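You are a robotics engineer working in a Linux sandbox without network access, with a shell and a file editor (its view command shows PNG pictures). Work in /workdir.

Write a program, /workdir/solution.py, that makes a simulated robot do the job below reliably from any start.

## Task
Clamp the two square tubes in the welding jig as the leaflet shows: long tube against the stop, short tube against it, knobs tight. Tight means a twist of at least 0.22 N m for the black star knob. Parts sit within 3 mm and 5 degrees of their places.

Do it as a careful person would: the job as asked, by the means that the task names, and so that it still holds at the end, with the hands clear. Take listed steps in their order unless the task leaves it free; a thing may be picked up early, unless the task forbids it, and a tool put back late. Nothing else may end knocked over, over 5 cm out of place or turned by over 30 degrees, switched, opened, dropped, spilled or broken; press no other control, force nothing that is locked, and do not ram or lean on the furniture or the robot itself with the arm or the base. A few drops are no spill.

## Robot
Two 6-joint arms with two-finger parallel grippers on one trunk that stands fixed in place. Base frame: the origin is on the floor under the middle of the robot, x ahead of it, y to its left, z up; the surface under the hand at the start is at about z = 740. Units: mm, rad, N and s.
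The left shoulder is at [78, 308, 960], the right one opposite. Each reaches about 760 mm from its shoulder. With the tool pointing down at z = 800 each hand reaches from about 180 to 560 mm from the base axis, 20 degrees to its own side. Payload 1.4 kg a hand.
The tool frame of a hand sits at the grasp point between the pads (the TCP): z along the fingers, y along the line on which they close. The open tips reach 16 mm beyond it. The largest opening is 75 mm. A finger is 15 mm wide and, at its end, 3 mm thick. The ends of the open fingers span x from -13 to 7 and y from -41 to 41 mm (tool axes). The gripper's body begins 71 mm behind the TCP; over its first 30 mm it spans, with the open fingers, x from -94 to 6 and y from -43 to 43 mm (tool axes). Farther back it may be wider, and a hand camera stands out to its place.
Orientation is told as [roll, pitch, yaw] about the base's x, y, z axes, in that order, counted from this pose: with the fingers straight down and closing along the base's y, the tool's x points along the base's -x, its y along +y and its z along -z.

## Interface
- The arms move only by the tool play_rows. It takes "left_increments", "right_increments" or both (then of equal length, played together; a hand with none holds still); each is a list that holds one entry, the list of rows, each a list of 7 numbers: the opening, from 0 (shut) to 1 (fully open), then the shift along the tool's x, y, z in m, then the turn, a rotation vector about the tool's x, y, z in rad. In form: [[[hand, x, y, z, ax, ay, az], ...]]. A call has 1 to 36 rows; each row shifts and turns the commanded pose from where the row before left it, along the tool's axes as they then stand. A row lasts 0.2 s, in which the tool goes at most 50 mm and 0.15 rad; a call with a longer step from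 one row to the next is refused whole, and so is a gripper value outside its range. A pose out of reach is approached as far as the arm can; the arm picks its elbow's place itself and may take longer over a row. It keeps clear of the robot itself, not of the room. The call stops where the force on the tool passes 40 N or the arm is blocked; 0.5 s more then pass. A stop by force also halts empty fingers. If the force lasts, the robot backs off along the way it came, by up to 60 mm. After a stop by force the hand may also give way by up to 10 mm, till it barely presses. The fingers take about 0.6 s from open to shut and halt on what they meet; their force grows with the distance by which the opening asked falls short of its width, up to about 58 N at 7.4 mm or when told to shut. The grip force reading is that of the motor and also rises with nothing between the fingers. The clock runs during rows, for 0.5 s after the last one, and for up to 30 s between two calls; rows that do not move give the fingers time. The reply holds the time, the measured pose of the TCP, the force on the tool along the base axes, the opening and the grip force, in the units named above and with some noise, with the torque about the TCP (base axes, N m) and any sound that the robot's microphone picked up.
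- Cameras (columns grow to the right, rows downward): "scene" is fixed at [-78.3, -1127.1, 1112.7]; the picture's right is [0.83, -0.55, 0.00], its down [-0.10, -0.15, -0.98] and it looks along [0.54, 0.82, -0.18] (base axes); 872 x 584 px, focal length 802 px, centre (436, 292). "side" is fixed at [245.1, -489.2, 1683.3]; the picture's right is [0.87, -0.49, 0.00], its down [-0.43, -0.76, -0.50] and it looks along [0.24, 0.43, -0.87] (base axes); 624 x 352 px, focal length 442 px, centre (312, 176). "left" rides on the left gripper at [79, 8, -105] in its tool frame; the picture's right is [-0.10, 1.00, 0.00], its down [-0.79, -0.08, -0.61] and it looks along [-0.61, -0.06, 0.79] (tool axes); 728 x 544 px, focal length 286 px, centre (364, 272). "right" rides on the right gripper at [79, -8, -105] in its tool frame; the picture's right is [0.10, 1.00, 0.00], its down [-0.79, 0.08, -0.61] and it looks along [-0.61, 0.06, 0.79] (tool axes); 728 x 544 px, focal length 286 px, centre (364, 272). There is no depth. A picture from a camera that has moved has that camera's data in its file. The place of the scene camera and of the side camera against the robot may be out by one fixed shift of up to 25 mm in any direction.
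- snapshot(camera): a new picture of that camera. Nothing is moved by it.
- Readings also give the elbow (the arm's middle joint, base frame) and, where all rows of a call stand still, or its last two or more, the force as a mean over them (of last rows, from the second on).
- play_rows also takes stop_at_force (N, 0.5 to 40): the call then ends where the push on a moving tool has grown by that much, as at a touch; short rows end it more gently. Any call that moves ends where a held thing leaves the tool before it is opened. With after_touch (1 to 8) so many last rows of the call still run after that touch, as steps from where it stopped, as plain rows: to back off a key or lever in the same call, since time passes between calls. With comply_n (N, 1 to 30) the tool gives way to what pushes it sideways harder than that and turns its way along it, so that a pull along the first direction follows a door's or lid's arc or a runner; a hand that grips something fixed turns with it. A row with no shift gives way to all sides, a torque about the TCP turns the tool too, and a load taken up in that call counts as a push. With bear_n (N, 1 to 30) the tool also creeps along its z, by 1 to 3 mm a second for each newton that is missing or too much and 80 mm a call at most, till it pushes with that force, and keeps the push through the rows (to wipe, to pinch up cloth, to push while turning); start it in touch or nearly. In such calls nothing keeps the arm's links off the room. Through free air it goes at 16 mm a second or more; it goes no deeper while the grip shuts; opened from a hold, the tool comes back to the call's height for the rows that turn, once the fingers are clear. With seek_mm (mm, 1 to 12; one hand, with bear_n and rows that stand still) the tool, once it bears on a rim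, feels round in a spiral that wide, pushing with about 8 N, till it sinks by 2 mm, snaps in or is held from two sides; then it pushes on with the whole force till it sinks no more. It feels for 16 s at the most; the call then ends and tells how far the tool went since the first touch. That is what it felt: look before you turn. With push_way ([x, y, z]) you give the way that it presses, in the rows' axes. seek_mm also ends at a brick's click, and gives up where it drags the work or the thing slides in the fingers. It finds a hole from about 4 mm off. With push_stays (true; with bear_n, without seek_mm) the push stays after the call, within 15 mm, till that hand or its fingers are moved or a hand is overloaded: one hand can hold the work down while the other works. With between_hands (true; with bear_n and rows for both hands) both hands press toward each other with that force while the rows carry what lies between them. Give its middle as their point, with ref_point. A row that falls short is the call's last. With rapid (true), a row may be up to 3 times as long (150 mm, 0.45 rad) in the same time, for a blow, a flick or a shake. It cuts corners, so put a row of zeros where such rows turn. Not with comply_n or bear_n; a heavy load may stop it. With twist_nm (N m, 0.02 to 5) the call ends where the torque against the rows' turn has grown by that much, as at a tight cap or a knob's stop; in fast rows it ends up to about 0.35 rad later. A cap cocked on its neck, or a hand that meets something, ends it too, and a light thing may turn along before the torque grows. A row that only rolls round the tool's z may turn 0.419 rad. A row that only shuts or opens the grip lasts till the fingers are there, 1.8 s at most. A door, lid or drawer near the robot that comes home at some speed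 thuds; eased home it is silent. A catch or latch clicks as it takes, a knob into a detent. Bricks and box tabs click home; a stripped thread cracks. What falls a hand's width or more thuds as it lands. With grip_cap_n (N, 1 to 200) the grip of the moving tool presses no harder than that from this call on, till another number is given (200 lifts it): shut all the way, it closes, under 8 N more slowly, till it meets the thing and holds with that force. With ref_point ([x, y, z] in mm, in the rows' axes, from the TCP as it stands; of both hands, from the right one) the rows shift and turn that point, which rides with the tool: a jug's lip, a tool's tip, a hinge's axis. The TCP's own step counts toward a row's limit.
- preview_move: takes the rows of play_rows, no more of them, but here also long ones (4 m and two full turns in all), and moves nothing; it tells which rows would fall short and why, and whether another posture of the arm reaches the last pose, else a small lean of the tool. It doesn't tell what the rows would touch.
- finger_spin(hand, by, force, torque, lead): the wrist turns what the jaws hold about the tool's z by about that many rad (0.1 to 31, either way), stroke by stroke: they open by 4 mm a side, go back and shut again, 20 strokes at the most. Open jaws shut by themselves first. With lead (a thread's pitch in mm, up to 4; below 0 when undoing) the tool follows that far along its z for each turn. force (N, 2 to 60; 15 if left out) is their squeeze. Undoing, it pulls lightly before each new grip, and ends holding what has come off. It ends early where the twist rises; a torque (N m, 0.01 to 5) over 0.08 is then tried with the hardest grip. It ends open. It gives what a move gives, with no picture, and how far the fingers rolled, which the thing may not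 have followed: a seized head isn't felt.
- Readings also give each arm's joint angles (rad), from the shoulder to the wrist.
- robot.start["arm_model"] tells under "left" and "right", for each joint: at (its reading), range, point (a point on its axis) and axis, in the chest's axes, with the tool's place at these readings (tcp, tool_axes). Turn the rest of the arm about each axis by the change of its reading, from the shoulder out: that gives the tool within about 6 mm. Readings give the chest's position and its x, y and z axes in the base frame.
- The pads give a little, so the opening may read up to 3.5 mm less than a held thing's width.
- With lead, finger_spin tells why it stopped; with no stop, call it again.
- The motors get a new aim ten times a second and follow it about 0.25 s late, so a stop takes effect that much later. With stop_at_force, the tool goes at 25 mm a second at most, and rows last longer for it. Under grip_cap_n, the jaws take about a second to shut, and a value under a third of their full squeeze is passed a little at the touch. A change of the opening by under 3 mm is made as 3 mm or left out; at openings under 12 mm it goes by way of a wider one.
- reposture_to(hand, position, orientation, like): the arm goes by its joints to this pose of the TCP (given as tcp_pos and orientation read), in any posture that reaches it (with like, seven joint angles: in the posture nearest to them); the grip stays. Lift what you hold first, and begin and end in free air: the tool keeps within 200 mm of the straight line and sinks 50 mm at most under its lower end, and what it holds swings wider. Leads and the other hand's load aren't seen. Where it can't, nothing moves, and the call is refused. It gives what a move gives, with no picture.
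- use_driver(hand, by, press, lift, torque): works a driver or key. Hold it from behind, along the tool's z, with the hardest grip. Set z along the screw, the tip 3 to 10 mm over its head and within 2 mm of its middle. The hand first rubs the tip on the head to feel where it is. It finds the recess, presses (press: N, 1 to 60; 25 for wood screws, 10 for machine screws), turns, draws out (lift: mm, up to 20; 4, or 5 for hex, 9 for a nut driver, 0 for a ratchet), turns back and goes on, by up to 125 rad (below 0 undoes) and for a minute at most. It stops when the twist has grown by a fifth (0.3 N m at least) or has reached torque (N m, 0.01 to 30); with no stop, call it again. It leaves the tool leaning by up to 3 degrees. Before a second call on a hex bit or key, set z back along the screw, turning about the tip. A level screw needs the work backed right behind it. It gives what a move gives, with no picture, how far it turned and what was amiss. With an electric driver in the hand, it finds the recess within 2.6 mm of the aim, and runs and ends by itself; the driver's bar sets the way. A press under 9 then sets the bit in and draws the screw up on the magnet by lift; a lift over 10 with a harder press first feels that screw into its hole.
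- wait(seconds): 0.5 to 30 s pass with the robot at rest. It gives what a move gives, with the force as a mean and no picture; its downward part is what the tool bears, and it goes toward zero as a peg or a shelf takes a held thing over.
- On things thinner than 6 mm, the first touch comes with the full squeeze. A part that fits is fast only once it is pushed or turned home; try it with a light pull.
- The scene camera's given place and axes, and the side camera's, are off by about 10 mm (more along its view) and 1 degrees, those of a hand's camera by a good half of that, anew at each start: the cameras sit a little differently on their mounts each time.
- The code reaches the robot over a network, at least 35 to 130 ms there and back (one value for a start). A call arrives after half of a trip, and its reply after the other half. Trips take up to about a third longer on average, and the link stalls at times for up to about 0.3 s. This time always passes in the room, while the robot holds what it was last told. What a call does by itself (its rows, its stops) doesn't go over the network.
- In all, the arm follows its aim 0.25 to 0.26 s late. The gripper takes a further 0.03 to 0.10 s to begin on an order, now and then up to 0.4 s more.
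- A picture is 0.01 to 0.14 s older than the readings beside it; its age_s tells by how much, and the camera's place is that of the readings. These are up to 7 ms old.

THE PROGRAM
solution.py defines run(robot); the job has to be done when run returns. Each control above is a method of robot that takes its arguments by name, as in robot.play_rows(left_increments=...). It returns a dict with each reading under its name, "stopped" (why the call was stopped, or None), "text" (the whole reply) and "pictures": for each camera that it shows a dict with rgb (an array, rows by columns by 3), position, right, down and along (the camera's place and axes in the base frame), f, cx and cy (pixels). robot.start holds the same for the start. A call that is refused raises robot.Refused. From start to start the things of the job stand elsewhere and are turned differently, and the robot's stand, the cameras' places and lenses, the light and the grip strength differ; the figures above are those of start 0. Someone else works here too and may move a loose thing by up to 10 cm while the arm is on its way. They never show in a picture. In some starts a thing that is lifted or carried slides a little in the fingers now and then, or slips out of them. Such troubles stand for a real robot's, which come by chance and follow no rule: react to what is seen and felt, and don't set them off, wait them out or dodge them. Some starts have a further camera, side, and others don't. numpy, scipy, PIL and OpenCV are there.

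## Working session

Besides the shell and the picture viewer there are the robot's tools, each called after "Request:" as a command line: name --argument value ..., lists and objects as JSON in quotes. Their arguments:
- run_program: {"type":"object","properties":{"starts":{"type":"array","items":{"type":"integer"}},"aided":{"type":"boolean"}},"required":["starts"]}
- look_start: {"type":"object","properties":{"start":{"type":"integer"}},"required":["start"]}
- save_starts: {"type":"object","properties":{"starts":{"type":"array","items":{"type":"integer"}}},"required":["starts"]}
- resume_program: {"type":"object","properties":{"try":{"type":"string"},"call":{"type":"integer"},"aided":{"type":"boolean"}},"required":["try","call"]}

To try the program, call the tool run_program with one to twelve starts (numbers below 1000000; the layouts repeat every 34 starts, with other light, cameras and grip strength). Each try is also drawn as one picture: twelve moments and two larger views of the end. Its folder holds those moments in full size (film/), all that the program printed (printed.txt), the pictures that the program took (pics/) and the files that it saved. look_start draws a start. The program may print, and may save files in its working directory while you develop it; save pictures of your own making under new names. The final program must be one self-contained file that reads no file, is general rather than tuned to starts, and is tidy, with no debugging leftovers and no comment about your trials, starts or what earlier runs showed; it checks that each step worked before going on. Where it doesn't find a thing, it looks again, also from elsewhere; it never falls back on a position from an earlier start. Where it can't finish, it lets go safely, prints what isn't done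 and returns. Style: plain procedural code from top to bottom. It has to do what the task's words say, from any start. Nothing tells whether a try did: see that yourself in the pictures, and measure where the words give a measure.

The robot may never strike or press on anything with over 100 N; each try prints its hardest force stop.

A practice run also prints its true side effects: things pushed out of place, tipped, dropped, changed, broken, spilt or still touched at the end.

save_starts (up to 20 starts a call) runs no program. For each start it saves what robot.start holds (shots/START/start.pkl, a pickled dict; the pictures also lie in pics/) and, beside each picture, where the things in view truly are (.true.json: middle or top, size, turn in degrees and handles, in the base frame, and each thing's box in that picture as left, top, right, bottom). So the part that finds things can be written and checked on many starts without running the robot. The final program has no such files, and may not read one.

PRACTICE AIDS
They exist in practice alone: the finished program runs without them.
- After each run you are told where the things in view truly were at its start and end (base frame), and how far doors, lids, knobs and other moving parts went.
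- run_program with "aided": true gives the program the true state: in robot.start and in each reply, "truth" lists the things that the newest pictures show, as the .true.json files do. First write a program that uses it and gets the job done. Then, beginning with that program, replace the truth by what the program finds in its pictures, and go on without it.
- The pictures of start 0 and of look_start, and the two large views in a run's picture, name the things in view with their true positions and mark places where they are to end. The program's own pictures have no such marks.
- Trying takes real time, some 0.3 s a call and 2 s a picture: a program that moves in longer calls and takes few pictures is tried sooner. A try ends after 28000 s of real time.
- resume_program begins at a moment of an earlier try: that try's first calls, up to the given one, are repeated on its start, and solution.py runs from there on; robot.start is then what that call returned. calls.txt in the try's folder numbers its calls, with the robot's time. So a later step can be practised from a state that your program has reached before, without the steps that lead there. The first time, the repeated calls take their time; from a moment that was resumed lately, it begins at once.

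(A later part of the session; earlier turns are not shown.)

```bash
cd /workdir && cat src/c_fit.py src/d_calib.py
```

```text
# ---------------------------------------------------------------- fitting edges

def project(view, points):
    """Pixels and depths of points."""
    local = (points - view.camera[:3, 3]) @ view.camera[:3, :3]
    depth = np.maximum(local[..., 2], 1e-3)
    return local[..., :2] / depth[..., None] * view.focal + view.centre, depth


def sample(image, pixels):
    pixels = pixels.astype(np.float32)
    return cv2.remap(image, pixels[..., 0], pixels[..., 1], cv2.INTER_LINEAR,
                     borderMode=cv2.BORDER_REPLICATE).astype(np.float32)


def hidden(points, eye, solids, margin):
    """Which points the solids, grown by the margin, hide from the eye."""
    covered = np.zeros(len(points), bool)
    for body in solids:
        outside = points @ body.planes[:, :3].T + body.planes[:, 3] - margin
        rate = (eye - points) @ body.planes[:, :3].T
        crossing = -outside / np.where(np.abs(rate) < 1e-9, 1e-9, rate)
        enter = np.where(rate < 0, crossing, 0).max(1)
        leave = np.where(rate >= 0, crossing, 1).min(1)
        covered |= np.minimum(leave, 1) > np.maximum(enter, 0)
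    return covered


def in_sight(view, points, others):
    """Which points lie in the picture, behind neither the hand nor other things."""
    pixels, depth = project(view, points)
    height, width = view.clear.shape
    seen = (depth > 20) & np.all((pixels > 4) & (pixels < [width - 5, height - 5]), axis=1)
    columns, rows = np.clip(pixels.round(), 0, [width - 1, height - 1]).astype(int).T
    doubtful = seen & ~view.clear[rows, columns]
    if doubtful.any():
        into = inverse(view.tool)
        seen[doubtful] = ~hidden(carry(into, points[doubtful]), carry(into, view.camera[:3, 3]), view.hand, 1.5)
    for thing in [*others, *view.held, Record(kind="beam", pose=base_pose(view.arm, view.arm.flaws), halo=2)]:
        into, model = inverse(thing.pose), SHAPES[thing.kind]
        local, eye = carry(into, points[seen]), carry(into, view.camera[:3, 3])
        near = hidden(local, eye, model.bounds, thing.halo)
        if near.any():
            near[near] = hidden(local[near], eye, model.solids, thing.halo)
            seen[seen] = ~near
    return seen


def visible_edges(view, model, pose, others):
    eye = carry(inverse(pose), view.camera[:3, 3])
    sight = unit(eye - model.edges[:, :3])
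    endwise, first, second = (np.sum(sight * model.edges[:, k:k + 3], axis=1) for k in (3, 6, 9))
    edges = model.edges[((first * second < 0) | (first > model.least_facing)) & (np.abs(endwise) < 0.98)]
    edges = edges[~hidden(edges[:, :3], eye, model.solids, -0.2)]
    return edges[in_sight(view, carry(pose, edges[:, :3]), others)]


def find_edges(view, pixels, across, spread):
    """Along each line, the offset of the likeliest edge and how clear that edge is."""
    reach = int(np.ceil(2.5 * spread)) + 2
    offsets = np.arange(-reach, reach + 0.1, 0.5)
    lines = pixels[:, None] + offsets[:, None] * across[:, None]
    along = across[:, None, ::-1] * [1, -1]
    colours = sample(view.image, lines + 0.8 * along) + sample(view.image, lines - 0.8 * along)
    change = (colours[:, 3:] - colours[:, :-3]) / (colours[:, 3:] + colours[:, :-3] + 100).mean(2, keepdims=True) ** 0.5
    grey = change.mean(2)
    strength = np.sqrt(grey ** 2 + 2 * ((change - grey[..., None]) ** 2).sum(2))
    before, here, after = strength[:, :-2], strength[:, 1:-1], strength[:, 2:]
    places = offsets[2:-3] + 0.25 + 0.25 * (after - before) / np.maximum(2 * here - before - after, 1e-6)
    clarity = np.where((here >= before) & (here > after), here ** 2 / (here ** 2 + 0.4), 0)
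    best = np.argmax(clarity * here ** 0.3 * np.exp(-0.5 * np.minimum((places / spread) ** 2, 50)), axis=1)
    rows = np.arange(len(pixels))
    clarity = clarity[rows, best]
    return np.where(clarity > 0, places[rows, best], 0), clarity


def edge_equations(view, edges, pose, pivot, spread):
    """Offsets of the picture's edges from the model's, and their rates with a nudge."""
    points = carry(pose, edges[:, :3])
    pixels, depth = project(view, points)
    along = unit(project(view, points + 0.1 * edges[:, 3:6] @ pose[:3, :3].T)[0] - pixels)
    across = along[:, ::-1] * [1, -1]
    offsets, clarity = find_edges(view, pixels, across, spread)
    radial = np.sum(across * (pixels - view.centre), axis=1)
    pull = np.c_[across * view.focal, -radial] / depth[:, None] @ view.camera[:3, :3].T
    return np.c_[pull, np.cross(points - pivot, pull)], offsets, clarity


def leeway(shift, angle, axes=np.eye(3), lever=np.zeros(3)):
    """The weight of a guess that holds to so many mm and degrees along the axes, at a lever's end."""
    spreads = np.r_[np.broadcast_to(shift, 3), np.broadcast_to(angle, 3) * DEG]
    basis = np.kron(np.eye(2), axes)
    basis[3:, :3] = np.cross(lever, axes.T).T
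    return basis @ np.diag(spreads ** -2.0) @ basis.T


def fit_pose(views, model, guess, prior, others=(), spreads=(4, 3, 2, 1.5, 1, 1), slack=0.8):
    """Move the model from the guess onto the edges in the views, each of which may be off by the slack."""
    give = np.diag(np.repeat([slack, 0.15 * DEG * slack], 3) ** 2)
    fit = Record(pose=guess, score=0.0, count=0, weight=np.zeros((6, 6)))
    errors = {view: np.zeros(6) for view in views}
    for step, spread in enumerate(spreads):
        pivot = carry(fit.pose, model.middle)
        if step % 3 == 0:
            seen = {view: visible_edges(view, model, fit.pose, others) for view in views}
        found = {view: edge_equations(view, edges, nudged(fit.pose, errors[view], pivot), pivot, spread)
                 for view, edges in seen.items() if len(edges)}
        if not found:
            break
        drift = difference(fit.pose, guess, model.middle)
        moves = {view: np.zeros(6) for view in found}
        for _ in range(3):
            terms = {}
            for view, (rates, offsets, clarity) in found.items():
                trusted = rates.T * 0.3 * clarity / (1 + ((offsets - rates @ moves[view]) / spread) ** 2) ** 2
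                soften = np.linalg.inv(np.eye(6) + trusted @ rates @ give)
                terms[view] = soften @ trusted @ rates, soften @ trusted @ (offsets + rates @ errors[view])
            fit.weight, pull = map(sum, zip(*terms.values()))
            change = np.linalg.solve(fit.weight + prior, pull - prior @ drift)
            moves = {view: change + give @ (pull - weight @ change) - errors[view] for view, (weight, pull) in terms.items()}
        marks = [clarity * np.exp(-0.5 * (offsets - rates @ moves[view]) ** 2) for view, (rates, offsets, clarity) in found.items()]
        for view in found:
            errors[view] = errors[view] + moves[view] - change
        fit.pose = nudged(fit.pose, change, pivot)
        fit.score, fit.count = float(np.concatenate(marks).mean()), sum(map(len, marks))
    return fit


def merit(fit):
    """How well the pictures bear a fit out; one with few edges in sight counts for less."""
    return fit.score * fit.count / (fit.count + 20)


def is_fixed(fit, way, within=0.8):
    """Whether the pictures tell to within so many mm where the thing is along a way."""
    return way @ fit.weight[:3, :3] @ way > within ** -2


def best_of(fits):
    return max(fits, key=merit)


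# ---------------------------------------------------------------- the plate as each arm's gauge

def flatten(view, z, low, high, step):
    """The picture as seen from straight above at one level, and where it is valid."""
    grid = np.meshgrid(np.arange(low[0], high[0], step), np.arange(low[1], high[1], step), [z], indexing="ij")
    pixels, depth = project(view, np.stack(grid, -1)[:, :, 0])
    pixels = np.where(depth[..., None] > 20, pixels, -10).astype(np.float32)
    valid = cv2.remap(view.clear.astype(np.uint8), pixels[..., 0], pixels[..., 1], cv2.INTER_NEAREST) > 0
    return sample(view.image, pixels), valid


def disc(radius, reach):
    offsets = np.arange(-reach, reach + 1)
    inside = np.clip(radius + 0.5 - np.hypot(*np.meshgrid(offsets, offsets)), 0, 1)
    return (inside / inside.sum()).astype(np.float32)


def find_plate(view, middle, reach):
    """The plate's pose from its grid of dark holes, searched within reach of a place."""
    step, low = 2.0, middle[:2] - reach - 140
    flat, valid = flatten(view, middle[2], low, middle[:2] + reach + 140, step)
    grey = np.log(flat.max(2) + 8)
    angles = np.arange(12) * PI / 6
    around = np.stack([np.roll(cv2.blur(grey, (2, 2)), (round(7 * np.cos(a)), round(7 * np.sin(a))), (0, 1))
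                       for a in angles])
    darker = np.sort(around, axis=0)[2] - cv2.filter2D(grey, -1, disc(2.5, 3))
    holes = np.clip(darker / 0.4, 0, 1) * cv2.erode(valid.astype(np.uint8), np.ones((9, 9)))
    holes = cv2.blur(cv2.dilate(holes.astype(np.float32), np.ones((2, 2))), (3, 3))
    rows, columns = holes.shape
    found = []
    for angle, scale in itertools.product(np.arange(-90, 90, 3) * DEG, (0.9, 0.95, 1, 1.05, 1.1)):
        spots = 70 + np.round(HOLES @ turn(Z, angle).T * scale / step).astype(int)
        votes = sum(holes[i:rows - 140 + i, j:columns - 140 + j] for i, j, _ in spots)
        peak = np.unravel_index(votes.argmax(), votes.shape)
        found.append((votes.max(), angle, scale, np.r_[low + step * (np.array(peak) + 70), middle[2]]))
    eye, plate = view.camera[:3, 3], SHAPES["plate"]
    guesses = [frame(middle)] + [spun(Z, angle, eye + (place - eye) / scale)
                                 for _, angle, scale, place in sorted(found, key=lambda entry: -entry[0])[:4]]
    best = best_of(fit_pose([view], plate, guess, leeway(20, 6), (), (4, 4, 3, 3, 2, 2, 1), 0) for guess in guesses)
    best = best_of(fit_pose([view], plate, best.pose @ spun(Z, half, hole), leeway(5, 2), (), (2, 1), 0)
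                   for half in (0, PI) for hole in HOLES)
    return fit_pose([view], plate, best.pose, leeway(5, 2), slack=0)


def sight_plate(arm, view, fit):
    """Keep a view of the plate as evidence of the arm's flaws."""
    weight = fit.weight @ np.linalg.inv(np.eye(6) + np.linalg.inv(leeway(0.3, 0.08)) @ fit.weight)
    values, vectors = np.linalg.eigh((weight + weight.T) / 2)
    arm.sightings.append(Record(joints=view.joints, sense=view.sense, camera=inverse(fit.pose) @ view.camera,
                                gauge=np.sqrt(np.maximum(values, 0))[:, None] * vectors.T))


def calibrate(arm):
    """Fit the arm's flaws to all its sightings of the plate."""
    joints, senses, cameras, gauges = (np.array([getattr(sighting, name) for sighting in arm.sightings])
                                       for name in ("joints", "sense", "camera", "gauge"))
    plates, pivot = np.linalg.inv(cameras), SHAPES["plate"].middle

    def misfits(scaled):
        flaws = USUAL_FLAWS + scaled * FLAW_SPREADS
        seen = true_tool(arm, joints, senses, flaws) @ camera_mount(arm.hand, flaws) @ plates
        changes = np.c_[seen[:, :3, :3] @ pivot + seen[:, :3, 3] - pivot, rotation_vector(seen[:, :3, :3])]
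        errors = np.einsum("nij,nj->ni", gauges, changes)
        return np.r_[(errors / (1 + (errors ** 2).sum(1, keepdims=True) / 20) ** 0.4).ravel(), scaled]

    best = least_squares(misfits, (arm.flaws - USUAL_FLAWS) / FLAW_SPREADS, method="lm", max_nfev=600)
    arm.flaws = USUAL_FLAWS + best.x * FLAW_SPREADS
    arm.misfit = float(np.sqrt(np.mean(best.fun[:-len(best.x)] ** 2)))


def make_view(arm, picture):
    """A picture with the true pose of its camera."""
    reported = frame(picture["position"], orthonormal([picture[name] for name in ("right", "down", "along")]))
    joints = refined(arm.hand, arm.joints, reported @ inverse(camera_mount(arm.hand)))
    tool = true_tool(arm, joints, arm.sense)
    view = Record(image=picture["rgb"], focal=picture["f"], centre=np.array([picture["cx"], picture["cy"]]) - 0.5,
                  camera=tool @ camera_mount(arm.hand, arm.flaws), tool=tool, joints=joints, sense=arm.sense,
                  hand=hand_solids(arm.width), held=[], arm=arm)
    covered = np.zeros(view.image.shape[:2], np.uint8)
    for body in view.hand:
        pixels = project(view, carry(tool, body.corners))[0]
        cv2.fillConvexPoly(covered, cv2.convexHull(np.clip(pixels, -2e3, 2e3).round().astype(np.int32)), 1)
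    view.clear = cv2.dilate(covered, np.ones((15, 15))) == 0
    keep(view)  #DBG
    return view
```

```bash
cd /workdir && cat src/e_move.py
```

```text
# ---------------------------------------------------------------- keeping clear

MAP_LOW, MAP_STEP, MAP_SIZE = np.array([-600.0, -900.0]), 2.0, (600, 900)


def map_cells(points):
    return np.clip(((points[..., :2] - MAP_LOW) / MAP_STEP).round().astype(int), 0, np.array(MAP_SIZE) - 1)


def height_map(cell, margin, without=()):
    """How high things stand at each place, each widened by the margin."""
    bodies = [carry(thing.pose, body.corners) for thing in cell.things if thing not in without
              for body in SHAPES[thing.kind].solids]
    bodies.append(carry(base_pose(cell.arms[0], cell.arms[0].flaws), BEAM))
    heights = np.full(MAP_SIZE, BENCH, np.float32)
    for corners in sorted(bodies, key=lambda corners: corners[:, 2].max()):
        outline = cv2.convexHull(map_cells(corners)[:, ::-1].astype(np.int32))
        cv2.fillConvexPoly(heights, outline, float(corners[:, 2].max()))
    reach = round(margin / MAP_STEP)
    return np.maximum(cv2.dilate(heights, (disc(reach, reach) > 0).astype(np.uint8)), cell.ground)


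def clearance(heights, poses, points):
    """For each pose, how far its lowest point stays above the map."""
    gaps, points = np.empty(len(poses)), np.c_[points, np.ones(len(points))].T.astype(np.float32)
    on_map = (np.linalg.inv(frame([*MAP_LOW, 0], np.diag([MAP_STEP, MAP_STEP, 1]))) @ poses).astype(np.float32)
    for start in range(0, len(poses), 100):
        rows, columns, levels = (on_map[start:start + 100, axis] @ points for axis in range(3))
        under = cv2.remap(heights, columns, rows, cv2.INTER_NEAREST, borderMode=cv2.BORDER_REPLICATE)
        gaps[start:start + 100] = (levels - under).min(1)
    return gaps


def outline_of(arm):
    """Points on the hand and on what it holds, in the tool frame."""
    points = hand_points(round(max(arm.width, arm.opening)))
    if arm.held:
        points = np.vstack([points, carry(arm.grip, SHAPES[arm.held.kind].edges[::3, :3])])
    return points


def eased(arm, poses):
    """Readings for the poses, each leaned about its TCP by as little as puts it in reach."""
    leans = np.repeat(np.r_[np.arange(0, 10, 0.25), np.arange(10, 50.0)], 2) * np.tile([-DEG, DEG], 80)
    outward = poses[:, :3, 3] - carry(arm.base, shoulder(arm.hand))
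    facing = spins(2, np.arctan2(outward[:, 1], outward[:, 0]))[:, None]
    axes = facing @ spins(1, leans) @ np.swapaxes(facing, 2, 3) @ poses[:, None, :3, :3]
    joints, reachable = solve(arm, frames(poses[:, None, :3, 3], axes))
    rows, first = np.arange(len(poses)), reachable.argmax(1)
    return joints[rows, first], reachable[rows, first]


def eased_out(arm, poses):
    """The same, with each pose moved ahead by as much as keeps the hand off the robot."""
    lacking = np.clip(10 - body_gap(arm.hand, eased(arm, poses)[0]), 0, 30)
    return eased(arm, shifted(poses, np.outer(lacking, arm.base[:3, 0])))


def straight(start, end, step):
    """Poses on the way from start to end, without the start."""
    change = difference(end, start, np.zeros(3))
    count = int(np.ceil(max(size(change[:3]), 200 * size(change[3:]), 1e-3) / step))
    return np.array([nudged(start, change * k / count, start[:3, 3]) for k in range(1, count + 1)])


def divided(hand, waypoints, pace):
    """A path through the waypoints in joint space, in steps that one row can take."""
    path = [waypoints[0]]
    for end in waypoints[1:]:
        for count in range(1, 200):
            piece = np.linspace(path[-1], end, count + 1)
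            steps = rows_between(forward(hand, piece))
            if max(np.linalg.norm(steps[:, :3], axis=1).max() / 0.048,
                   np.linalg.norm(steps[:, 3:], axis=1).max() / 0.145) < pace:
                break
        path += list(piece[1:])


def rows_between(poses):
    steps = np.linalg.inv(poses[:-1]) @ poses[1:]
    return np.c_[steps[:, :3, 3] / 1000, rotation_vector(steps[:, :3, :3])]


def rising(arm, joints, rise):
    """Waypoints straight up from these readings, as far as the arm gets."""
    lifts = np.outer(np.arange(20, rise + 1, 20), Z)
    if not len(lifts):
        return [joints]
    path, reachable = eased_out(arm, shifted(true_tool(arm, joints), lifts))
    return [joints, *path[np.cumprod(reachable) > 0]]


def route(cell, arm, goal, margin=14):
    """Waypoints to the goal that go up, across and down as far as the things between ask for."""
    heights, points = height_map(cell, margin, [arm.held]), outline_of(arm)
    best, widest = None, -np.inf
    for out, back in sorted(itertools.product((0, 40, 80, 140), repeat=2), key=sum):
        ascent, descent = rising(arm, arm.joints, out), rising(arm, goal, back)[::-1]
        for arch in (0, 0.2, 0.4):
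            across = [ascent[-1], descent[0]]
            if arch:
                across.insert(1, np.mean(across, axis=0) - [0, arch, 0, 0, 0, 0])
            path = divided(arm.hand, across, 0.5)
            gap = min(clearance(heights, true_tool(arm, path), points).min(), body_gap(arm.hand, path).min() + 8)
            if gap > widest + 2:
                best, widest = ascent[:-1] + across + descent[1:], gap
            if gap > 16:
                return best
    if widest < 0 and margin > 4:
        return route(cell, arm, goal, 4)
    if widest < 0:
        raise Trouble("no free way for the %s arm" % arm.hand)
    return best


# ---------------------------------------------------------------- moving

def note(arm, reply):
    """Take in the readings of a reply."""
    axes = Rotation.from_euler("xyz", reply[arm.hand + "_orientation"]).as_matrix() @ TOOL_DOWN
    arm.joints = refined(arm.hand, joints_read(arm.hand, reply), frame(reply[arm.hand + "_tcp_pos"], axes))
    arm.width = reply[arm.hand + "_gripper_width"]
    arm.force = np.array(reply[arm.hand + "_wrist_force"])
    arm.reply = reply
    return reply


def play(arm, aims, **options):
    """Lead the arm through commanded poses in the base frame. Tells whether it went all the way."""
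    steps = rows_between(np.array([arm.aim, *aims]))
    rows = np.c_[np.full(len(steps), arm.opening / FULL_OPENING), steps].tolist()
    for start in range(0, len(rows), 36):
        reply = note(arm, arm.robot.play_rows(**{arm.hand + "_increments": [rows[start:start + 36]]}, **options))
        if reply["stopped"] or "short" in reply["text"]:
            log("  stopped:", reply["stopped"], [line for line in reply["text"].split("\n") if "short" in line])  #DBG
            arm.aim, arm.aim_known = forward(arm.hand, arm.joints), False
            return False
    arm.aim = aims[-1]
    return True


def follow(arm, waypoints, pace=1.0, free=True, **options):
    """Go through readings, commanding ahead of them by what the joints' friction holds back.

    What is left over at the end of a move through free air is made up for in the next ones.
    """
    path = np.array([arm.joints, *waypoints])
    commands = [backward(arm.hand, arm.aim)]
    for before, after in zip(path, path[1:]):
        arm.sense = np.where(np.abs(after - before) > 1e-3, np.sign(after - before), arm.sense)
        commands.append(after + FRICTION_LAG * arm.sense)
    aims = list(forward(arm.hand, divided(arm.hand, commands, pace)[1:]))
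    if not play(arm, aims + aims[-1:] * 2, **options):
        return False
    if free:
        arm.aim = forward(arm.hand, commands[-1] + (0.4 if arm.aim_known else 1) * (arm.joints - path[-1]))
        arm.aim_known = True
    return True


def tool_of(arm):
    return true_tool(arm, arm.joints, arm.sense)


def glide(arm, tool, pace=0.4, **options):
    """Move the tool on a straight line."""
    joints, reachable = eased(arm, straight(tool_of(arm), tool, 18))
    if not reachable[0]:
        raise Trouble("the %s arm is at the end of its reach" % arm.hand)
    return follow(arm, joints[np.cumprod(reachable) > 0], pace, **options)


def set_fingers(arm, opening):
    arm.opening = min(opening, FULL_OPENING)
    play(arm, [arm.aim] * 2)


def travel(cell, arm, goal):
    for _ in range(3):
        unhindered = follow(arm, route(cell, arm, goal)[1:], 0.7 if arm.held else 1.0)
        if arm.held:
            check_held(cell, arm)
        if unhindered and np.abs(arm.joints - goal).max() < 0.1:
            return
    raise Trouble("the %s arm is held up" % arm.hand)


def travel_above(cell, arm, tool, height):
    joints, reachable = eased_out(arm, shifted(tool, height * Z)[None])
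    if not reachable[0]:
        raise Trouble("a place is out of the %s arm's reach" % arm.hand)
    travel(cell, arm, joints[0])


def park(cell, arm):
    travel(cell, arm, backward(arm.hand, frame([250, 490 * SIDE[arm.hand], 990], TOOL_DOWN)))


def take_turn(cell, arm):
    """Get the other arm out of the way."""
    if cell.working not in (None, arm):
        park(cell, cell.working)
    cell.working = arm


def look(arm):
    return make_view(arm, arm.robot.snapshot(camera=arm.hand)["pictures"][arm.hand])


def look_from(cell, arm, joints):
    """Take a picture from this posture, or from as near to it as the arm gets."""
    with contextlib.suppress(Trouble):
        travel(cell, arm, joints)
    return look(arm)


def viewpoints(cell, arm, target, near, far, steep):
    """Free postures that show the target ahead of the fingers, and the directions it is seen from."""
    count, draw = 2500, cell.random.uniform
    axes = spins(2, draw(-PI, PI, count)) @ spins(1, draw(-1.1, 0.7, count)) @ spins(0, draw(-0.7, 0.7, count)) @ TOOL_DOWN
    mount = camera_mount(arm.hand, arm.flaws)
    sight = unit(np.c_[draw(-0.25, 0.25, count), draw(-0.55, -0.35, count), np.ones(count)]) @ mount[:3, :3].T
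    offsets = mount[:3, 3] + sight * draw(near, far, (count, 1))
    poses = frames(target - np.einsum("nij,nj->ni", axes, offsets), axes)
    directions = -np.einsum("nij,nj->ni", axes, sight)
    joints, good = solve(arm, poses)
    good &= (directions[:, 2] > steep) & (joints[:, 2] > JOINT_LOW[2] + 0.08) & (body_gap(arm.hand, joints) > 20)
    good[good] = clearance(height_map(cell, 24), poses[good], hand_points(FULL_OPENING)[::2]) > 24
    if good.sum() < 5 and far < 600:
        return viewpoints(cell, arm, target, near, far + 50, steep - 0.05)
    if not good.any():
        raise Trouble("the %s hand can't get a view" % arm.hand)
    return joints[good], directions[good]


def lock_on_plate(cell, arm):
    """Find the plate and set the arm's base frame by it."""
    target, reach = np.zeros(3), 240
    for attempt in range(10):
        joints, directions = viewpoints(cell, arm, target, 300, 360, 0.8)
        view = look_from(cell, arm, joints[np.argmax(directions[:, 2] - 0.1 * np.abs(joints - arm.joints).max(1))])
        fit = find_plate(view, target, reach)
        log("plate", arm.hand, fit.score, fit.count, fit.pose[:3, 3])  #DBG
        if fit.score < 0.55 or fit.count < 150:
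            target, reach = np.r_[cell.random.uniform(-1, 1, 2) * [100, 200], 0], 240
            continue
        arm.base = spun(Z, -heading(fit.pose)) @ frame(-fit.pose[:3, 3] * [1, 1, 0]) @ arm.base
        if size(fit.pose[:2, 3]) < 35 and abs(heading(fit.pose)) < 0.2 and fit.score > 0.7:
            return
        target, reach = np.zeros(3), 120
    raise Trouble("the jig's plate is not to be seen")


def gauge_arm(cell, arm):
    """Look at the plate from postures that differ widely, and calibrate the arm. Returns the views."""
    joints, directions = viewpoints(cell, arm, np.zeros(3), 190, 330, 0.6)
    spaced = np.c_[joints * [2, 1, 1, 1, 1.5, 0.8], directions]
    chosen, views = [directions[:, 2].argmax()], []
    while len(chosen) < 20:
        chosen.append(np.linalg.norm(spaced[:, None] - spaced[chosen], axis=2).min(1).argmax())
    while chosen and len(arm.sightings) < 12:
        wanted = chosen[:12 - len(arm.sightings)]
        nearest = min(wanted, key=lambda k: np.abs(joints[k] - arm.joints).max())
        chosen.remove(nearest)
        views.append(look_from(cell, arm, joints[nearest]))
        fit = find_plate(views[-1], np.zeros(3), 30)
        if fit.score > 0.6 and fit.count > 150 and abs(heading(fit.pose)) < 0.3:
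            sight_plate(arm, views[-1], fit)
            calibrate(arm)
        log("gauge", arm.hand, fit.score, fit.count, fit.pose[:3, 3])  #DBG
    if len(arm.sightings) < 6:
        raise Trouble("the %s arm can't be calibrated on the plate" % arm.hand)
    log("flaws", arm.misfit, arm.flaws[:3], arm.flaws[3:21] / DEG, arm.flaws[21:24], arm.flaws[24:] / DEG)  #DBG
    return views


def set_up(robot):
    fixtures = [Record(kind=kind, pose=np.eye(4), halo=halo, placed=True) for kind, halo in (("plate", 0), ("leaflet", -60))]
    cell = Record(arms=[], things=fixtures, ground=STUD_TOP + 10, working=None, last_seen={},
                  random=np.random.default_rng(0))
    for hand in HANDS:
        arm = Record(robot=robot, hand=hand, base=frame([-465, -80, BENCH - 740]), flaws=USUAL_FLAWS.copy(),
                     sightings=[], sense=np.zeros(6), opening=FULL_OPENING, held=None, grip=None, aim_known=False)
        note(arm, robot.start)
        arm.aim = forward(hand, arm.joints)
        cell.arms.append(arm)
    return cell


def look_at(cell, arm, target, near, far, count, steep=0.6):
    """Take pictures of a place from directions that differ."""
    joints, directions = viewpoints(cell, arm, target, near, far, steep)
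    taken, views = [], []
    for _ in range(count):
        novelty = np.min([np.linalg.norm(directions - other, axis=1) for other in taken + [-Z]], axis=0)
        merit = np.minimum(novelty, 0.75) + 0.4 * directions[:, 2] - 0.1 * np.abs(joints - arm.joints).max(1)
        choice = merit.argmax()
        taken.append(directions[choice])
        views.append(look_from(cell, arm, joints[choice]))
    return views
```

```bash
cd /workdir && cat src/g_plan.py src/i_job.py
```

```text
# ---------------------------------------------------------------- choosing grips

# Where a kind can be pinched: the point between the pads, the axis they close along, the width
# there, and the drawback of that grip.
PINCHES = {"cradle": [((0, 0, 15), Y, 38, 0), ((0, 16, 15), X, 22, 0.8)] + [((x, 18, 12), Z, 24, 8) for x in (-4, 4)],
           "stop": [((0, 0, 23), X, 23, 0), ((0, 0, 13), X, 23, 0.1), ((0, 0, 30), X, 23, 0.6), ((0, 0, 9), Z, 50, 8)],
           "knob": [((0, 0, 21), Y, 31.5, 0), ((0, 0, 21), X, 35.4, 0.4), ((0, 0, 14), Z, 28, 8)],
           "long tube": [((x, 0, 0), Y, 25, (x / 45) ** 2) for x in (0, 20, 35, 55, 85)],
           "short tube": [((x, 0, 0), Y, 25, (x / 40) ** 2) for x in (0, 3, 6, 20, 45)],
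           "bridge": [((0, y, 37), X, 22, y / 50) for y in (0, 24)] + [((0, 68.25, 8), Y, 7.5, 8), ((0, 0, 37), Z, 8, 8)]}
# How far the fingertips may reach past that point, with the drawback.
DEPTHS = {"cradle": [(10, 0), (6, 0.3), (3, 0.8)], "stop": [(10, 0), (6, 0.3), (3, 0.8)],
          "knob": [(9, 0), (5, 0.3), (2, 0.8)], "bridge": [(9, 0), (2, 0.2)],
          "long tube": [(5, 0), (0, 0.3), (-4, 0.8)], "short tube": [(5, 0), (0, 0.3), (-4, 0.8)]}
STATION_RESTS = {"cradle": [(Y, 90), (X, 52)], "stop": [(X, 90)], "knob": [(X, 0), (X, 90), (X, 0), (X, 68)],
                 "bridge": [(X, 0), (X, 0), (Y, 90)]}
FINGERTIP, PADS = 16.0, 9 * Z
FINGER_ROOM = 6.0
REGRIP_COST = 3.0
# How far short of its place a tube is laid down, to be pushed along from there.
TUBE_GAPS = {"long tube": 14.0, "short tube": 8.0}


@functools.lru_cache
def grips_of(kind):
    """All grips of a kind: the pinch's number, the tool's pose in the thing's frame, the pinched point, width and drawback."""
    model, grips = SHAPES[kind], []
    pinches = [(number, point, side * axis, width, drawback) for number, (point, axis, width, drawback) in enumerate(PINCHES[kind])
               for side in (1, -1) if side > 0 or any(point[:2]) or axis[2]]
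    for (number, point, axis, width, drawback), (depth, shallow) in itertools.product(pinches, DEPTHS[kind]):
        ahead = X if axis[2] else -Z
        for axes in np.c_[np.cross(axis, ahead), axis, ahead] @ spins(1, np.arange(0, 360, 6 if kind in TUBES else 4) * DEG):
            tool = frame(point + axes @ [1, 0, depth - FINGERTIP], axes)
            hand = carry(tool, hand_points(width + 2 * FINGER_ROOM))
            to_lens = np.linalg.norm(model.edges[:, :3] - carry(tool, LENS), axis=1).min()
            if not any(((hand @ body.planes[:, :3].T + body.planes[:, 3]).max(1) < 3).any() for body in model.solids):
                grips.append((number, tool, (FINGERTIP - depth) * Z, width, drawback + shallow + max(60 - to_lens, 0) / 12))
    return Record(**dict(zip(("numbers", "tools", "pinches", "widths", "drawbacks"), map(np.array, zip(*grips)))))


def likenesses(kind, lean=0):
    """Turns that leave a thing looking the same, or a tube nearly so, with their drawbacks."""
    if kind not in TUBES:
        return [(spun(Z, angle * DEG), 0) for angle in range(0, 360, {"stop": 15, "knob": 60}.get(kind, 180))]
    leans = [degrees for degrees in (0, 3, -3, 6, -6, 9, -9) if abs(degrees) <= lean]
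    return [(spun(X, (quarter + degrees) * DEG) @ spun(Z, half), abs(degrees) / 5)
            for quarter in (0, 90, 180, 270) for degrees in leans for half in (0, PI)]


def sunk(heights, kind, poses):
    """How far a thing has to rise from each pose to be free."""
    return np.maximum(-clearance(heights, poses, SHAPES[kind].edges[::2, :3]), 0)


def posture_costs(arm, heights, tools, rises, width):
    """How awkward each pose of the tool is; infinite where it can't be taken, or not risen from."""
    joints, reachable = solve(arm, tools)
    gaps = np.zeros(len(tools))
    points = np.vstack([hand_points(width + 2 * FINGER_ROOM), hand_points(width)])
    gaps[reachable] = clearance(heights, tools[reachable], points)
    good = gaps > 0.8
    risen, reachable = solve(arm, shifted(tools[good], np.outer(rises[good], Z)))
    tools, joints = tools[good], np.stack([joints[good], risen])
    gaps = np.min([gaps[good], *[body_gap(arm.hand, stage) / 4 for stage in joints]], axis=0)
    costs = np.full(len(good), np.inf)
    costs[good] = (2 * (1 + tools[:, 2, 2]) + 4 * tools[:, 2, 1] ** 2
                   + 2 * np.exp(-spare_travel(joints).min(0) / 0.15).sum(1)
                   + np.where(reachable & (gaps > 0.8), 3 / np.maximum(gaps, 0.8) ** 1.5, np.inf))
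    return costs


def grip_costs(arm, heights, kind, poses, grips, alikes):
    """For each pose of a thing and each grip: the cost, and the pose of the tool."""
    rises = sunk(heights, kind, poses) + 5
    costs = np.full((len(poses), len(grips.tools)), np.inf)
    tools = np.zeros(costs.shape + (4, 4), np.float32)
    for likeness, drawback in alikes:
        alike = poses @ likeness
        ups = np.einsum("pi,gij->pgj", alike[:, 2, :3], grips.tools[:, :3, :3])
        handy = (ups[..., 2] < -0.3) & (np.abs(ups[..., 1]) < 0.66)
        for width in np.unique(grips.widths):
            rows, columns = np.nonzero(handy & (grips.widths == width))
            if len(rows):
                tried = alike[rows] @ grips.tools[columns]
                new = posture_costs(arm, heights, tried, rises[rows], width) + drawback + grips.drawbacks[columns] / 2
                better = new < costs[rows, columns]
                rows, columns = rows[better], columns[better]
                costs[rows, columns], tools[rows, columns] = new[better], tried[better]
    return costs, tools


def goal_costs(arm, heights, kind, goal, grips):
    """For each grip the cost and the tool's pose at the goal, where a knob may point any way."""
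    costs, tools = grip_costs(arm, heights, kind, goal[None], grips, likenesses("stop" if kind == "knob" else kind, 9))
    return costs[0], tools[0].astype(float)


def pick_costs(arm, heights, thing, grips):
    """For each grip the cost and the tool's pose. Far off, the tool may lean and right the thing as it shuts."""
    costs, tools = grip_costs(arm, heights, thing.kind, thing.pose[None], grips, likenesses(thing.kind))
    for degrees in np.outer([8, 16, 22, 27, 30, 33, 36, 39], [1, -1]).ravel() if costs.min() > 3 else ():
        axes = turn(X, degrees * DEG)
        leans = frames(grips.pinches - (grips.pinches + abs(degrees) / 10 * Z) @ axes.T, axes)
        leaned = Record(tools=grips.tools @ leans, widths=grips.widths + abs(degrees) // 4, drawbacks=2 * grips.drawbacks)
        new, tried = grip_costs(arm, heights, thing.kind, thing.pose[None], leaned, likenesses(thing.kind))
        better = new + abs(degrees) / 4 < costs
        costs[better], tools[better] = new[better] + abs(degrees) / 4, tried[better]
    return costs[0], tools[0].astype(float)


def way_stations(cell, thing, count=200, rests=None):
    """Poses in which a thing can be set down for another grip, with their drawbacks."""
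    kind, draw = thing.kind, cell.random.uniform
    heights = height_map(cell, 12, [thing])
    floor = cv2.erode(heights, np.ones((21, 21)))
    rests = rests or [turn(axis, degrees * DEG) for axis, degrees in STATION_RESTS.get(kind, [(X, 0)])]
    stations = []
    if kind in PINNED:
        holes = [hole for hole in HOLES if heights[tuple(map_cells(hole))] < 1]
        stations = [(spun(Z, angle, hole), 0) for hole in holes for angle in np.arange(0, PI, PI / 6 if kind == "cradle" else PI)]
    for attempt in range(30 * count):
        rest, place = rests[attempt % len(rests)], np.array([draw(-170, 170), draw(-420, 420)])
        pose = set_on(kind, turn(Z, draw(-PI, PI)) @ rest, place, heights[tuple(map_cells(place))])
        under = tuple(map_cells(carry(pose, SHAPES[kind].edges[::4, :3])).T)
        if heights[under].max() - floor[under].min() < 1.5 and heights[under].max() < -4:
            stations.append((pose, float(kind in PINNED or slope(pose) > 0.3) + size(place) / 600))
            if len(stations) >= count:
                break
    return tuple(map(np.array, zip(*stations)))


def plan_transfer(cell, thing, goal, failures):
    """The first stage of the cheapest way to the goal: the arm, its grip and where it puts the thing.

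    Plans that have failed count against their arm and their pinch, and bring in some chance.
    """
    kind, grips, heights = thing.kind, grips_of(thing.kind), height_map(cell, 4, [thing])
    picks, tools = map(np.array, zip(*[pick_costs(arm, heights, thing, grips) for arm in cell.arms]))
    picks += [[0.3 * (arm is not cell.working)] for arm in cell.arms]
    for failed in failures:
        picks += 0.3 * cell.random.random(picks.shape) + 0.5 * (grips.numbers == failed.number)
        picks[cell.arms.index(failed.arm)] += 0.4
    direct, arrivals = map(np.array, zip(*[goal_costs(arm, heights, kind, goal, grips) for arm in cell.arms]))
    onward = direct
    if np.isfinite(picks.min() + direct.min()) and (picks + direct).min() > picks.min() + direct.min() + REGRIP_COST:
        stations, drawbacks = way_stations(cell, thing)
        halts, stays = map(np.array, zip(*[grip_costs(arm, heights, kind, stations, grips, likenesses(kind)) for arm in cell.arms]))
        for _ in range(4):
            remaining = (halts + onward[:, None]).min((0, 2)) + drawbacks + REGRIP_COST
            onward = np.minimum(direct, (halts + remaining[:, None]).min(1))
    totals = picks + onward
    hand, grip = np.unravel_index(totals.argmin(), totals.shape)
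    plan = Record(thing=thing, arm=cell.arms[hand], cost=totals[hand, grip], direct=direct[hand, grip] <= onward[hand, grip],
                  tool=tools[hand, grip], grip=inverse(grips.tools[grip]), width=grips.widths[grip], number=grips.numbers[grip])
    arrival = arrivals[hand, grip] if plan.direct else stays[hand, (halts[hand, :, grip] + remaining).argmin(), grip]
    plan.target = arrival @ plan.grip
    return plan


def plan_shove(cell, tube, goal):
    """The arm, and its poses before and at the touch, to push a tube home with the shut fingers."""
    way, end = goal[:3, 0], carry(goal, SHAPES[tube.kind].corners[:, 0].min() * X)
    yaws, pitches, rolls = np.meshgrid(np.arange(0, 360, 10), np.arange(-60, 41, 10), np.arange(-20, 21, 10))
    axes = spins(2, yaws.ravel() * DEG) @ spins(1, pitches.ravel() * DEG) @ spins(0, rolls.ravel() * DEG) @ TOOL_DOWN
    axes = axes[np.abs(axes[:, :, 2] @ way + 0.1) < 0.2]
    fingers = carry_all(frames(-FINGERTIP * axes[:, :, 2], axes), hand_points(0))
    lead = np.where(fingers[..., 2] < 13, fingers @ way, 0).max(1)
    touches = frames(end - FINGERTIP * axes[:, :, 2] - np.outer(lead, way), axes)
    starts, rises = shifted(touches, -(TUBE_GAPS[tube.kind] + 18) * way), np.full(len(axes), 30)
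    heights = height_map(cell, 4, [tube])
    costs = np.array([lead / 5 + sum(posture_costs(arm, heights, tools, rises, 0) for tools in (starts, touches))
                      + 2 * (arm is not cell.working) for arm in cell.arms])
    hand, best = np.unravel_index(costs.argmin(), costs.shape)
    return Record(arm=cell.arms[hand], cost=costs[hand, best], start=starts[best], touch=touches[best])


def plan_strokes(cell, knob, goal):
    """The arm, the grip and the range of angles for long and easy strokes that screw a knob down."""
    grips, heights = grips_of("knob"), height_map(cell, 4, [knob])
    turned = goal @ frames(np.zeros(3), spins(2, -np.arange(36) * 10 * DEG))
    plans = []
    for arm in cell.arms:
        costs = grip_costs(arm, heights, "knob", turned, grips, [(np.eye(4), 0)])[0]
        sums = np.cumsum([np.roll(costs, -steps, 0) for steps in range(19)], axis=0)
        for steps in (18, 12, 6, 4):
            totals = sums[steps] / (steps + 1) + 12 / steps + 0.3 * (arm is not cell.working)
            start, grip = np.unravel_index(totals.argmin(), totals.shape)
            plans.append(Record(cost=totals[start, grip], arm=arm, tool=grips.tools[grip],
                                start=10.0 * start, end=10.0 * (start + steps)))
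    return min(plans, key=lambda plan: plan.cost)




# ---------------------------------------------------------------- the job

TUBE_LEVEL = 20.5
STEPS = [("cradle", spun(Z, PI / 2, (50, 50, 0))), ("cradle", spun(Z, PI / 2, (50, -50, 0))),
         ("cradle", frame((0, 0, 0))), ("cradle", frame((-50, 0, 0))), ("stop", frame((50, 100, 0))),
         ("long tube", spun(Z, PI / 2, (50, -11.5, TUBE_LEVEL))), ("short tube", frame((-22.5, 0, TUBE_LEVEL))),
         ("bridge", frame((-25, 0, 0)))] + [("knob", frame((*stud, 41))) for stud in STUDS]
# How far above its place a thing first meets the jig.
ENTRY = {"cradle": PIN, "stop": PIN, "long tube": 16, "short tube": 16, "bridge": STUD_TOP - 33, "knob": STUD_TOP - 41}


def get_ready(cell):
    """Calibrate both arms and find the parts."""
    for arm in cell.arms:
        park(cell, arm)
    views = []
    for arm in cell.arms[::-1]:
        take_turn(cell, arm)
        arm.base = cell.arms[-1].base
        lock_on_plate(cell, arm)
        views += gauge_arm(cell, arm)
        views += look_over(cell, arm, np.array(SURVEY) * [1, SIDE[arm.hand]], 2)
    for view in views:
        view.tool = true_tool(view.arm, view.joints, view.sense)
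        view.camera = view.tool @ camera_mount(view.arm.hand, view.arm.flaws)
    cell.ground = BENCH
    detect(cell, views)
    for slab in [thing for thing in cell.things if thing.kind in SLABS]:
        refit(cell, slab, best_views(views, middle_of(slab), [], 8), rest_leeway(slab.kind))
    for kind in [kind for kind in STOCK if missing(cell, kind)][:1]:
        look_for(cell, kind)


def next_stage(cell, kind, goal, failures):
    """The plan that takes a thing of this kind one stage toward its place."""
    entry = shifted(goal, -TUBE_GAPS.get(kind, 0) * goal[:3, 0])
    loose = [thing for thing in cell.things if thing.kind == kind and not thing.placed]
    in_the_way = [thing for thing in loose if distance_from(cell.things[0], middle_of(thing)) < 0]
    plan = min((plan_transfer(cell, thing, entry, failures) for thing in in_the_way or loose), key=lambda plan: plan.cost)
    log(kind, plan.arm.hand, plan.cost, "direct" if plan.direct else "VIA", plan.width, "no", plan.number, "tilt", np.arcsin(plan.tool[2, :2]) / DEG, plan.thing.pose[:3, 3], slope(plan.thing.pose) / DEG)  #DBG
    if not np.isfinite(plan.cost):
        lose(cell, plan.thing, "lies where no grip takes it to its place")
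    return plan


def carry_out(cell, plan):
    """Pick the thing up and put it where the plan says. Returns it if it has arrived in the jig."""
    pick_up(cell, plan)
    arm, kind, tool = plan.arm, plan.thing.kind, plan.target @ inverse(plan.arm.grip)
    if not plan.direct:
        set_down(cell, arm, tool)
        return None
    travel_above(cell, arm, tool, 38 if kind in TUBES else ENTRY[kind] + 12)
    seat(cell, arm, plan.target, ENTRY[kind])
    let_go(arm)
    return plan.thing


def has_arrived(thing, goal):
    """Whether a knob already sits on the goal's stud, or a tube lies in its cradles."""
    offset = carry(inverse(goal), thing.pose[:3, 3])
    if thing.kind in TUBES:
        return size(offset[1:]) < 3 and -22 < offset[0] < 3 and abs(thing.pose[:3, 0] @ goal[:3, 0]) > np.cos(3 * DEG)
    return thing.kind == "knob" and slope(thing.pose) < 0.2 and size(offset[:2]) < 4 and offset[2] < ENTRY["knob"] - 3


def check_place(cell, thing, goal):
    """Judge whether the thing is placed, with more pictures where one leaves doubt. Tells whether they show it."""
    model, arm = SHAPES[thing.kind], cell.working
    alike = min((goal @ likeness for likeness, _ in likenesses(thing.kind)), key=lambda pose: size(pose - thing.pose))
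    prior = leeway((5, 0.7, 1) if thing.kind in TUBES else (0.5, 0.5, 4), (3, 3, 6), goal[:3, :3])
    turns = {"cradle": range(-75, 91, 15), "knob": range(0, 60, 15)}.get(thing.kind, [0])
    guesses = [thing.pose] + [alike @ spun(Z, angle * DEG) for angle in turns]
    guesses += [shifted(guess, rise * Z) for guess in guesses[1:] for rise in (6, 12)]
    guesses += [shifted(alike, -gap * goal[:3, 0]) for gap in (4, 8, 12, 16) if thing.kind in TUBES]
    views = [look(arm)]
    for more in (0, 2, 2):
        views += look_at(cell, arm, carry(goal, model.middle), 150, 200, more) if more else []
        for view in views[-more:]:
            view.camera = inverse(plate_in(cell, view)) @ view.camera
        fit = best_of(fit_pose(views, model, guess, prior, others_than(cell, thing), slack=0.3) for guess in guesses)
        error = difference(fit.pose, alike, np.zeros(3)) * [1, 1, 1, 1, 1, thing.kind not in ROUND]
        log("  in place", fit.score, fit.count, error * [1, 1, 1, 57, 57, 57], goal[:3, 0] @ fit.weight[:3, :3] @ goal[:3, 0])  #DBG
        if fit.score > 0.55 and is_fixed(fit, goal[:3, 0]) and size(error[:3]) < 2.6 and size(error[3:]) < 4 * DEG:
            thing.pose, thing.placed = goal, True
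            return True
    if fit.score > 0.55:
        thing.pose, thing.placed = fit.pose, False
    return fit.score > 0.55


def finish(cell, thing, goal):
    """Push a tube home or screw a knob tight, and check that the thing sits right."""
    if thing.kind in TUBES:
        shove(cell, thing, goal)
    fast = thing.kind != "knob" or screw_down(cell, thing, goal)
    if not check_place(cell, thing, goal):
        lose(cell, thing, "is not in its place")
    thing.placed = thing.placed and fast
    if not thing.placed:
        raise Trouble("the %s does not sit right" % thing.kind)


def is_upset(cell):
    """Look whether a mishap has turned an empty cradle or shifted a tube that isn't clamped yet."""
    placed = [thing for thing in cell.things if thing.placed]
    tubes = [thing for thing in placed if thing.kind in TUBES]
    empty = [thing for thing in placed if thing.kind == "cradle" and all(distance_from(tube, middle_of(thing)) > 0 for tube in tubes)]
    movable = [] if any(thing.kind == "knob" for thing in placed) else empty + tubes
    for thing in movable:
        check_place(cell, thing, thing.pose)
    return not all(thing.placed for thing in movable)


def install(cell, kind, goal):
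    """Bring a thing into its place, trying again where something goes wrong. Leaves off if that upsets the jig."""
    failures, mishap = [], False
    for _ in range(12):
        if missing(cell, kind):
            look_for(cell, kind)
        loose = [thing for thing in cell.things if thing.kind == kind and not thing.placed]
        if not loose:
            raise Trouble("the %s is not to be found" % kind)
        if mishap and is_upset(cell):
            return
        plan, mishap = None, False
        try:
            thing = next((thing for thing in loose if has_arrived(thing, goal)), None)
            if not thing:
                plan = next_stage(cell, kind, goal, failures)
                thing = carry_out(cell, plan)
            if thing:
                finish(cell, thing, goal)
                return
        except Trouble as trouble:
            print("Trying again:", trouble)
            log("SETBACK", trouble)  #DBG
            failures, mishap = failures + [plan] * bool(plan), True
            free_hand(cell, cell.working)
        checkpoint(cell, "stage")  #DBG
    raise Trouble("the %s does not get into its place" % kind)


def steps_undone(cell):
    return [(kind, goal) for kind, goal in STEPS
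            if not any(thing.placed and thing.kind == kind and np.array_equal(thing.pose, goal) for thing in cell.things)]


def run(robot):
    robot = Counted(robot)  #DBG
    cell = set_up(robot)
    try:
        get_ready(cell)
        checkpoint(cell, "ready")  #DBG
        for _ in range(2 * len(STEPS)):
            if steps_undone(cell):
                install(cell, *steps_undone(cell)[0])
                checkpoint(cell, "step")  #DBG
    except (Trouble, robot.Refused) as trouble:
        print("Stopped:", trouble)
    dump(cell)  #DBG
    for arm in cell.arms:
        with contextlib.suppress(Trouble, robot.Refused):
            free_hand(cell, arm)
            park(cell, arm)
    if steps_undone(cell):
        print("Not done:", ", ".join(kind for kind, _ in steps_undone(cell)))
```

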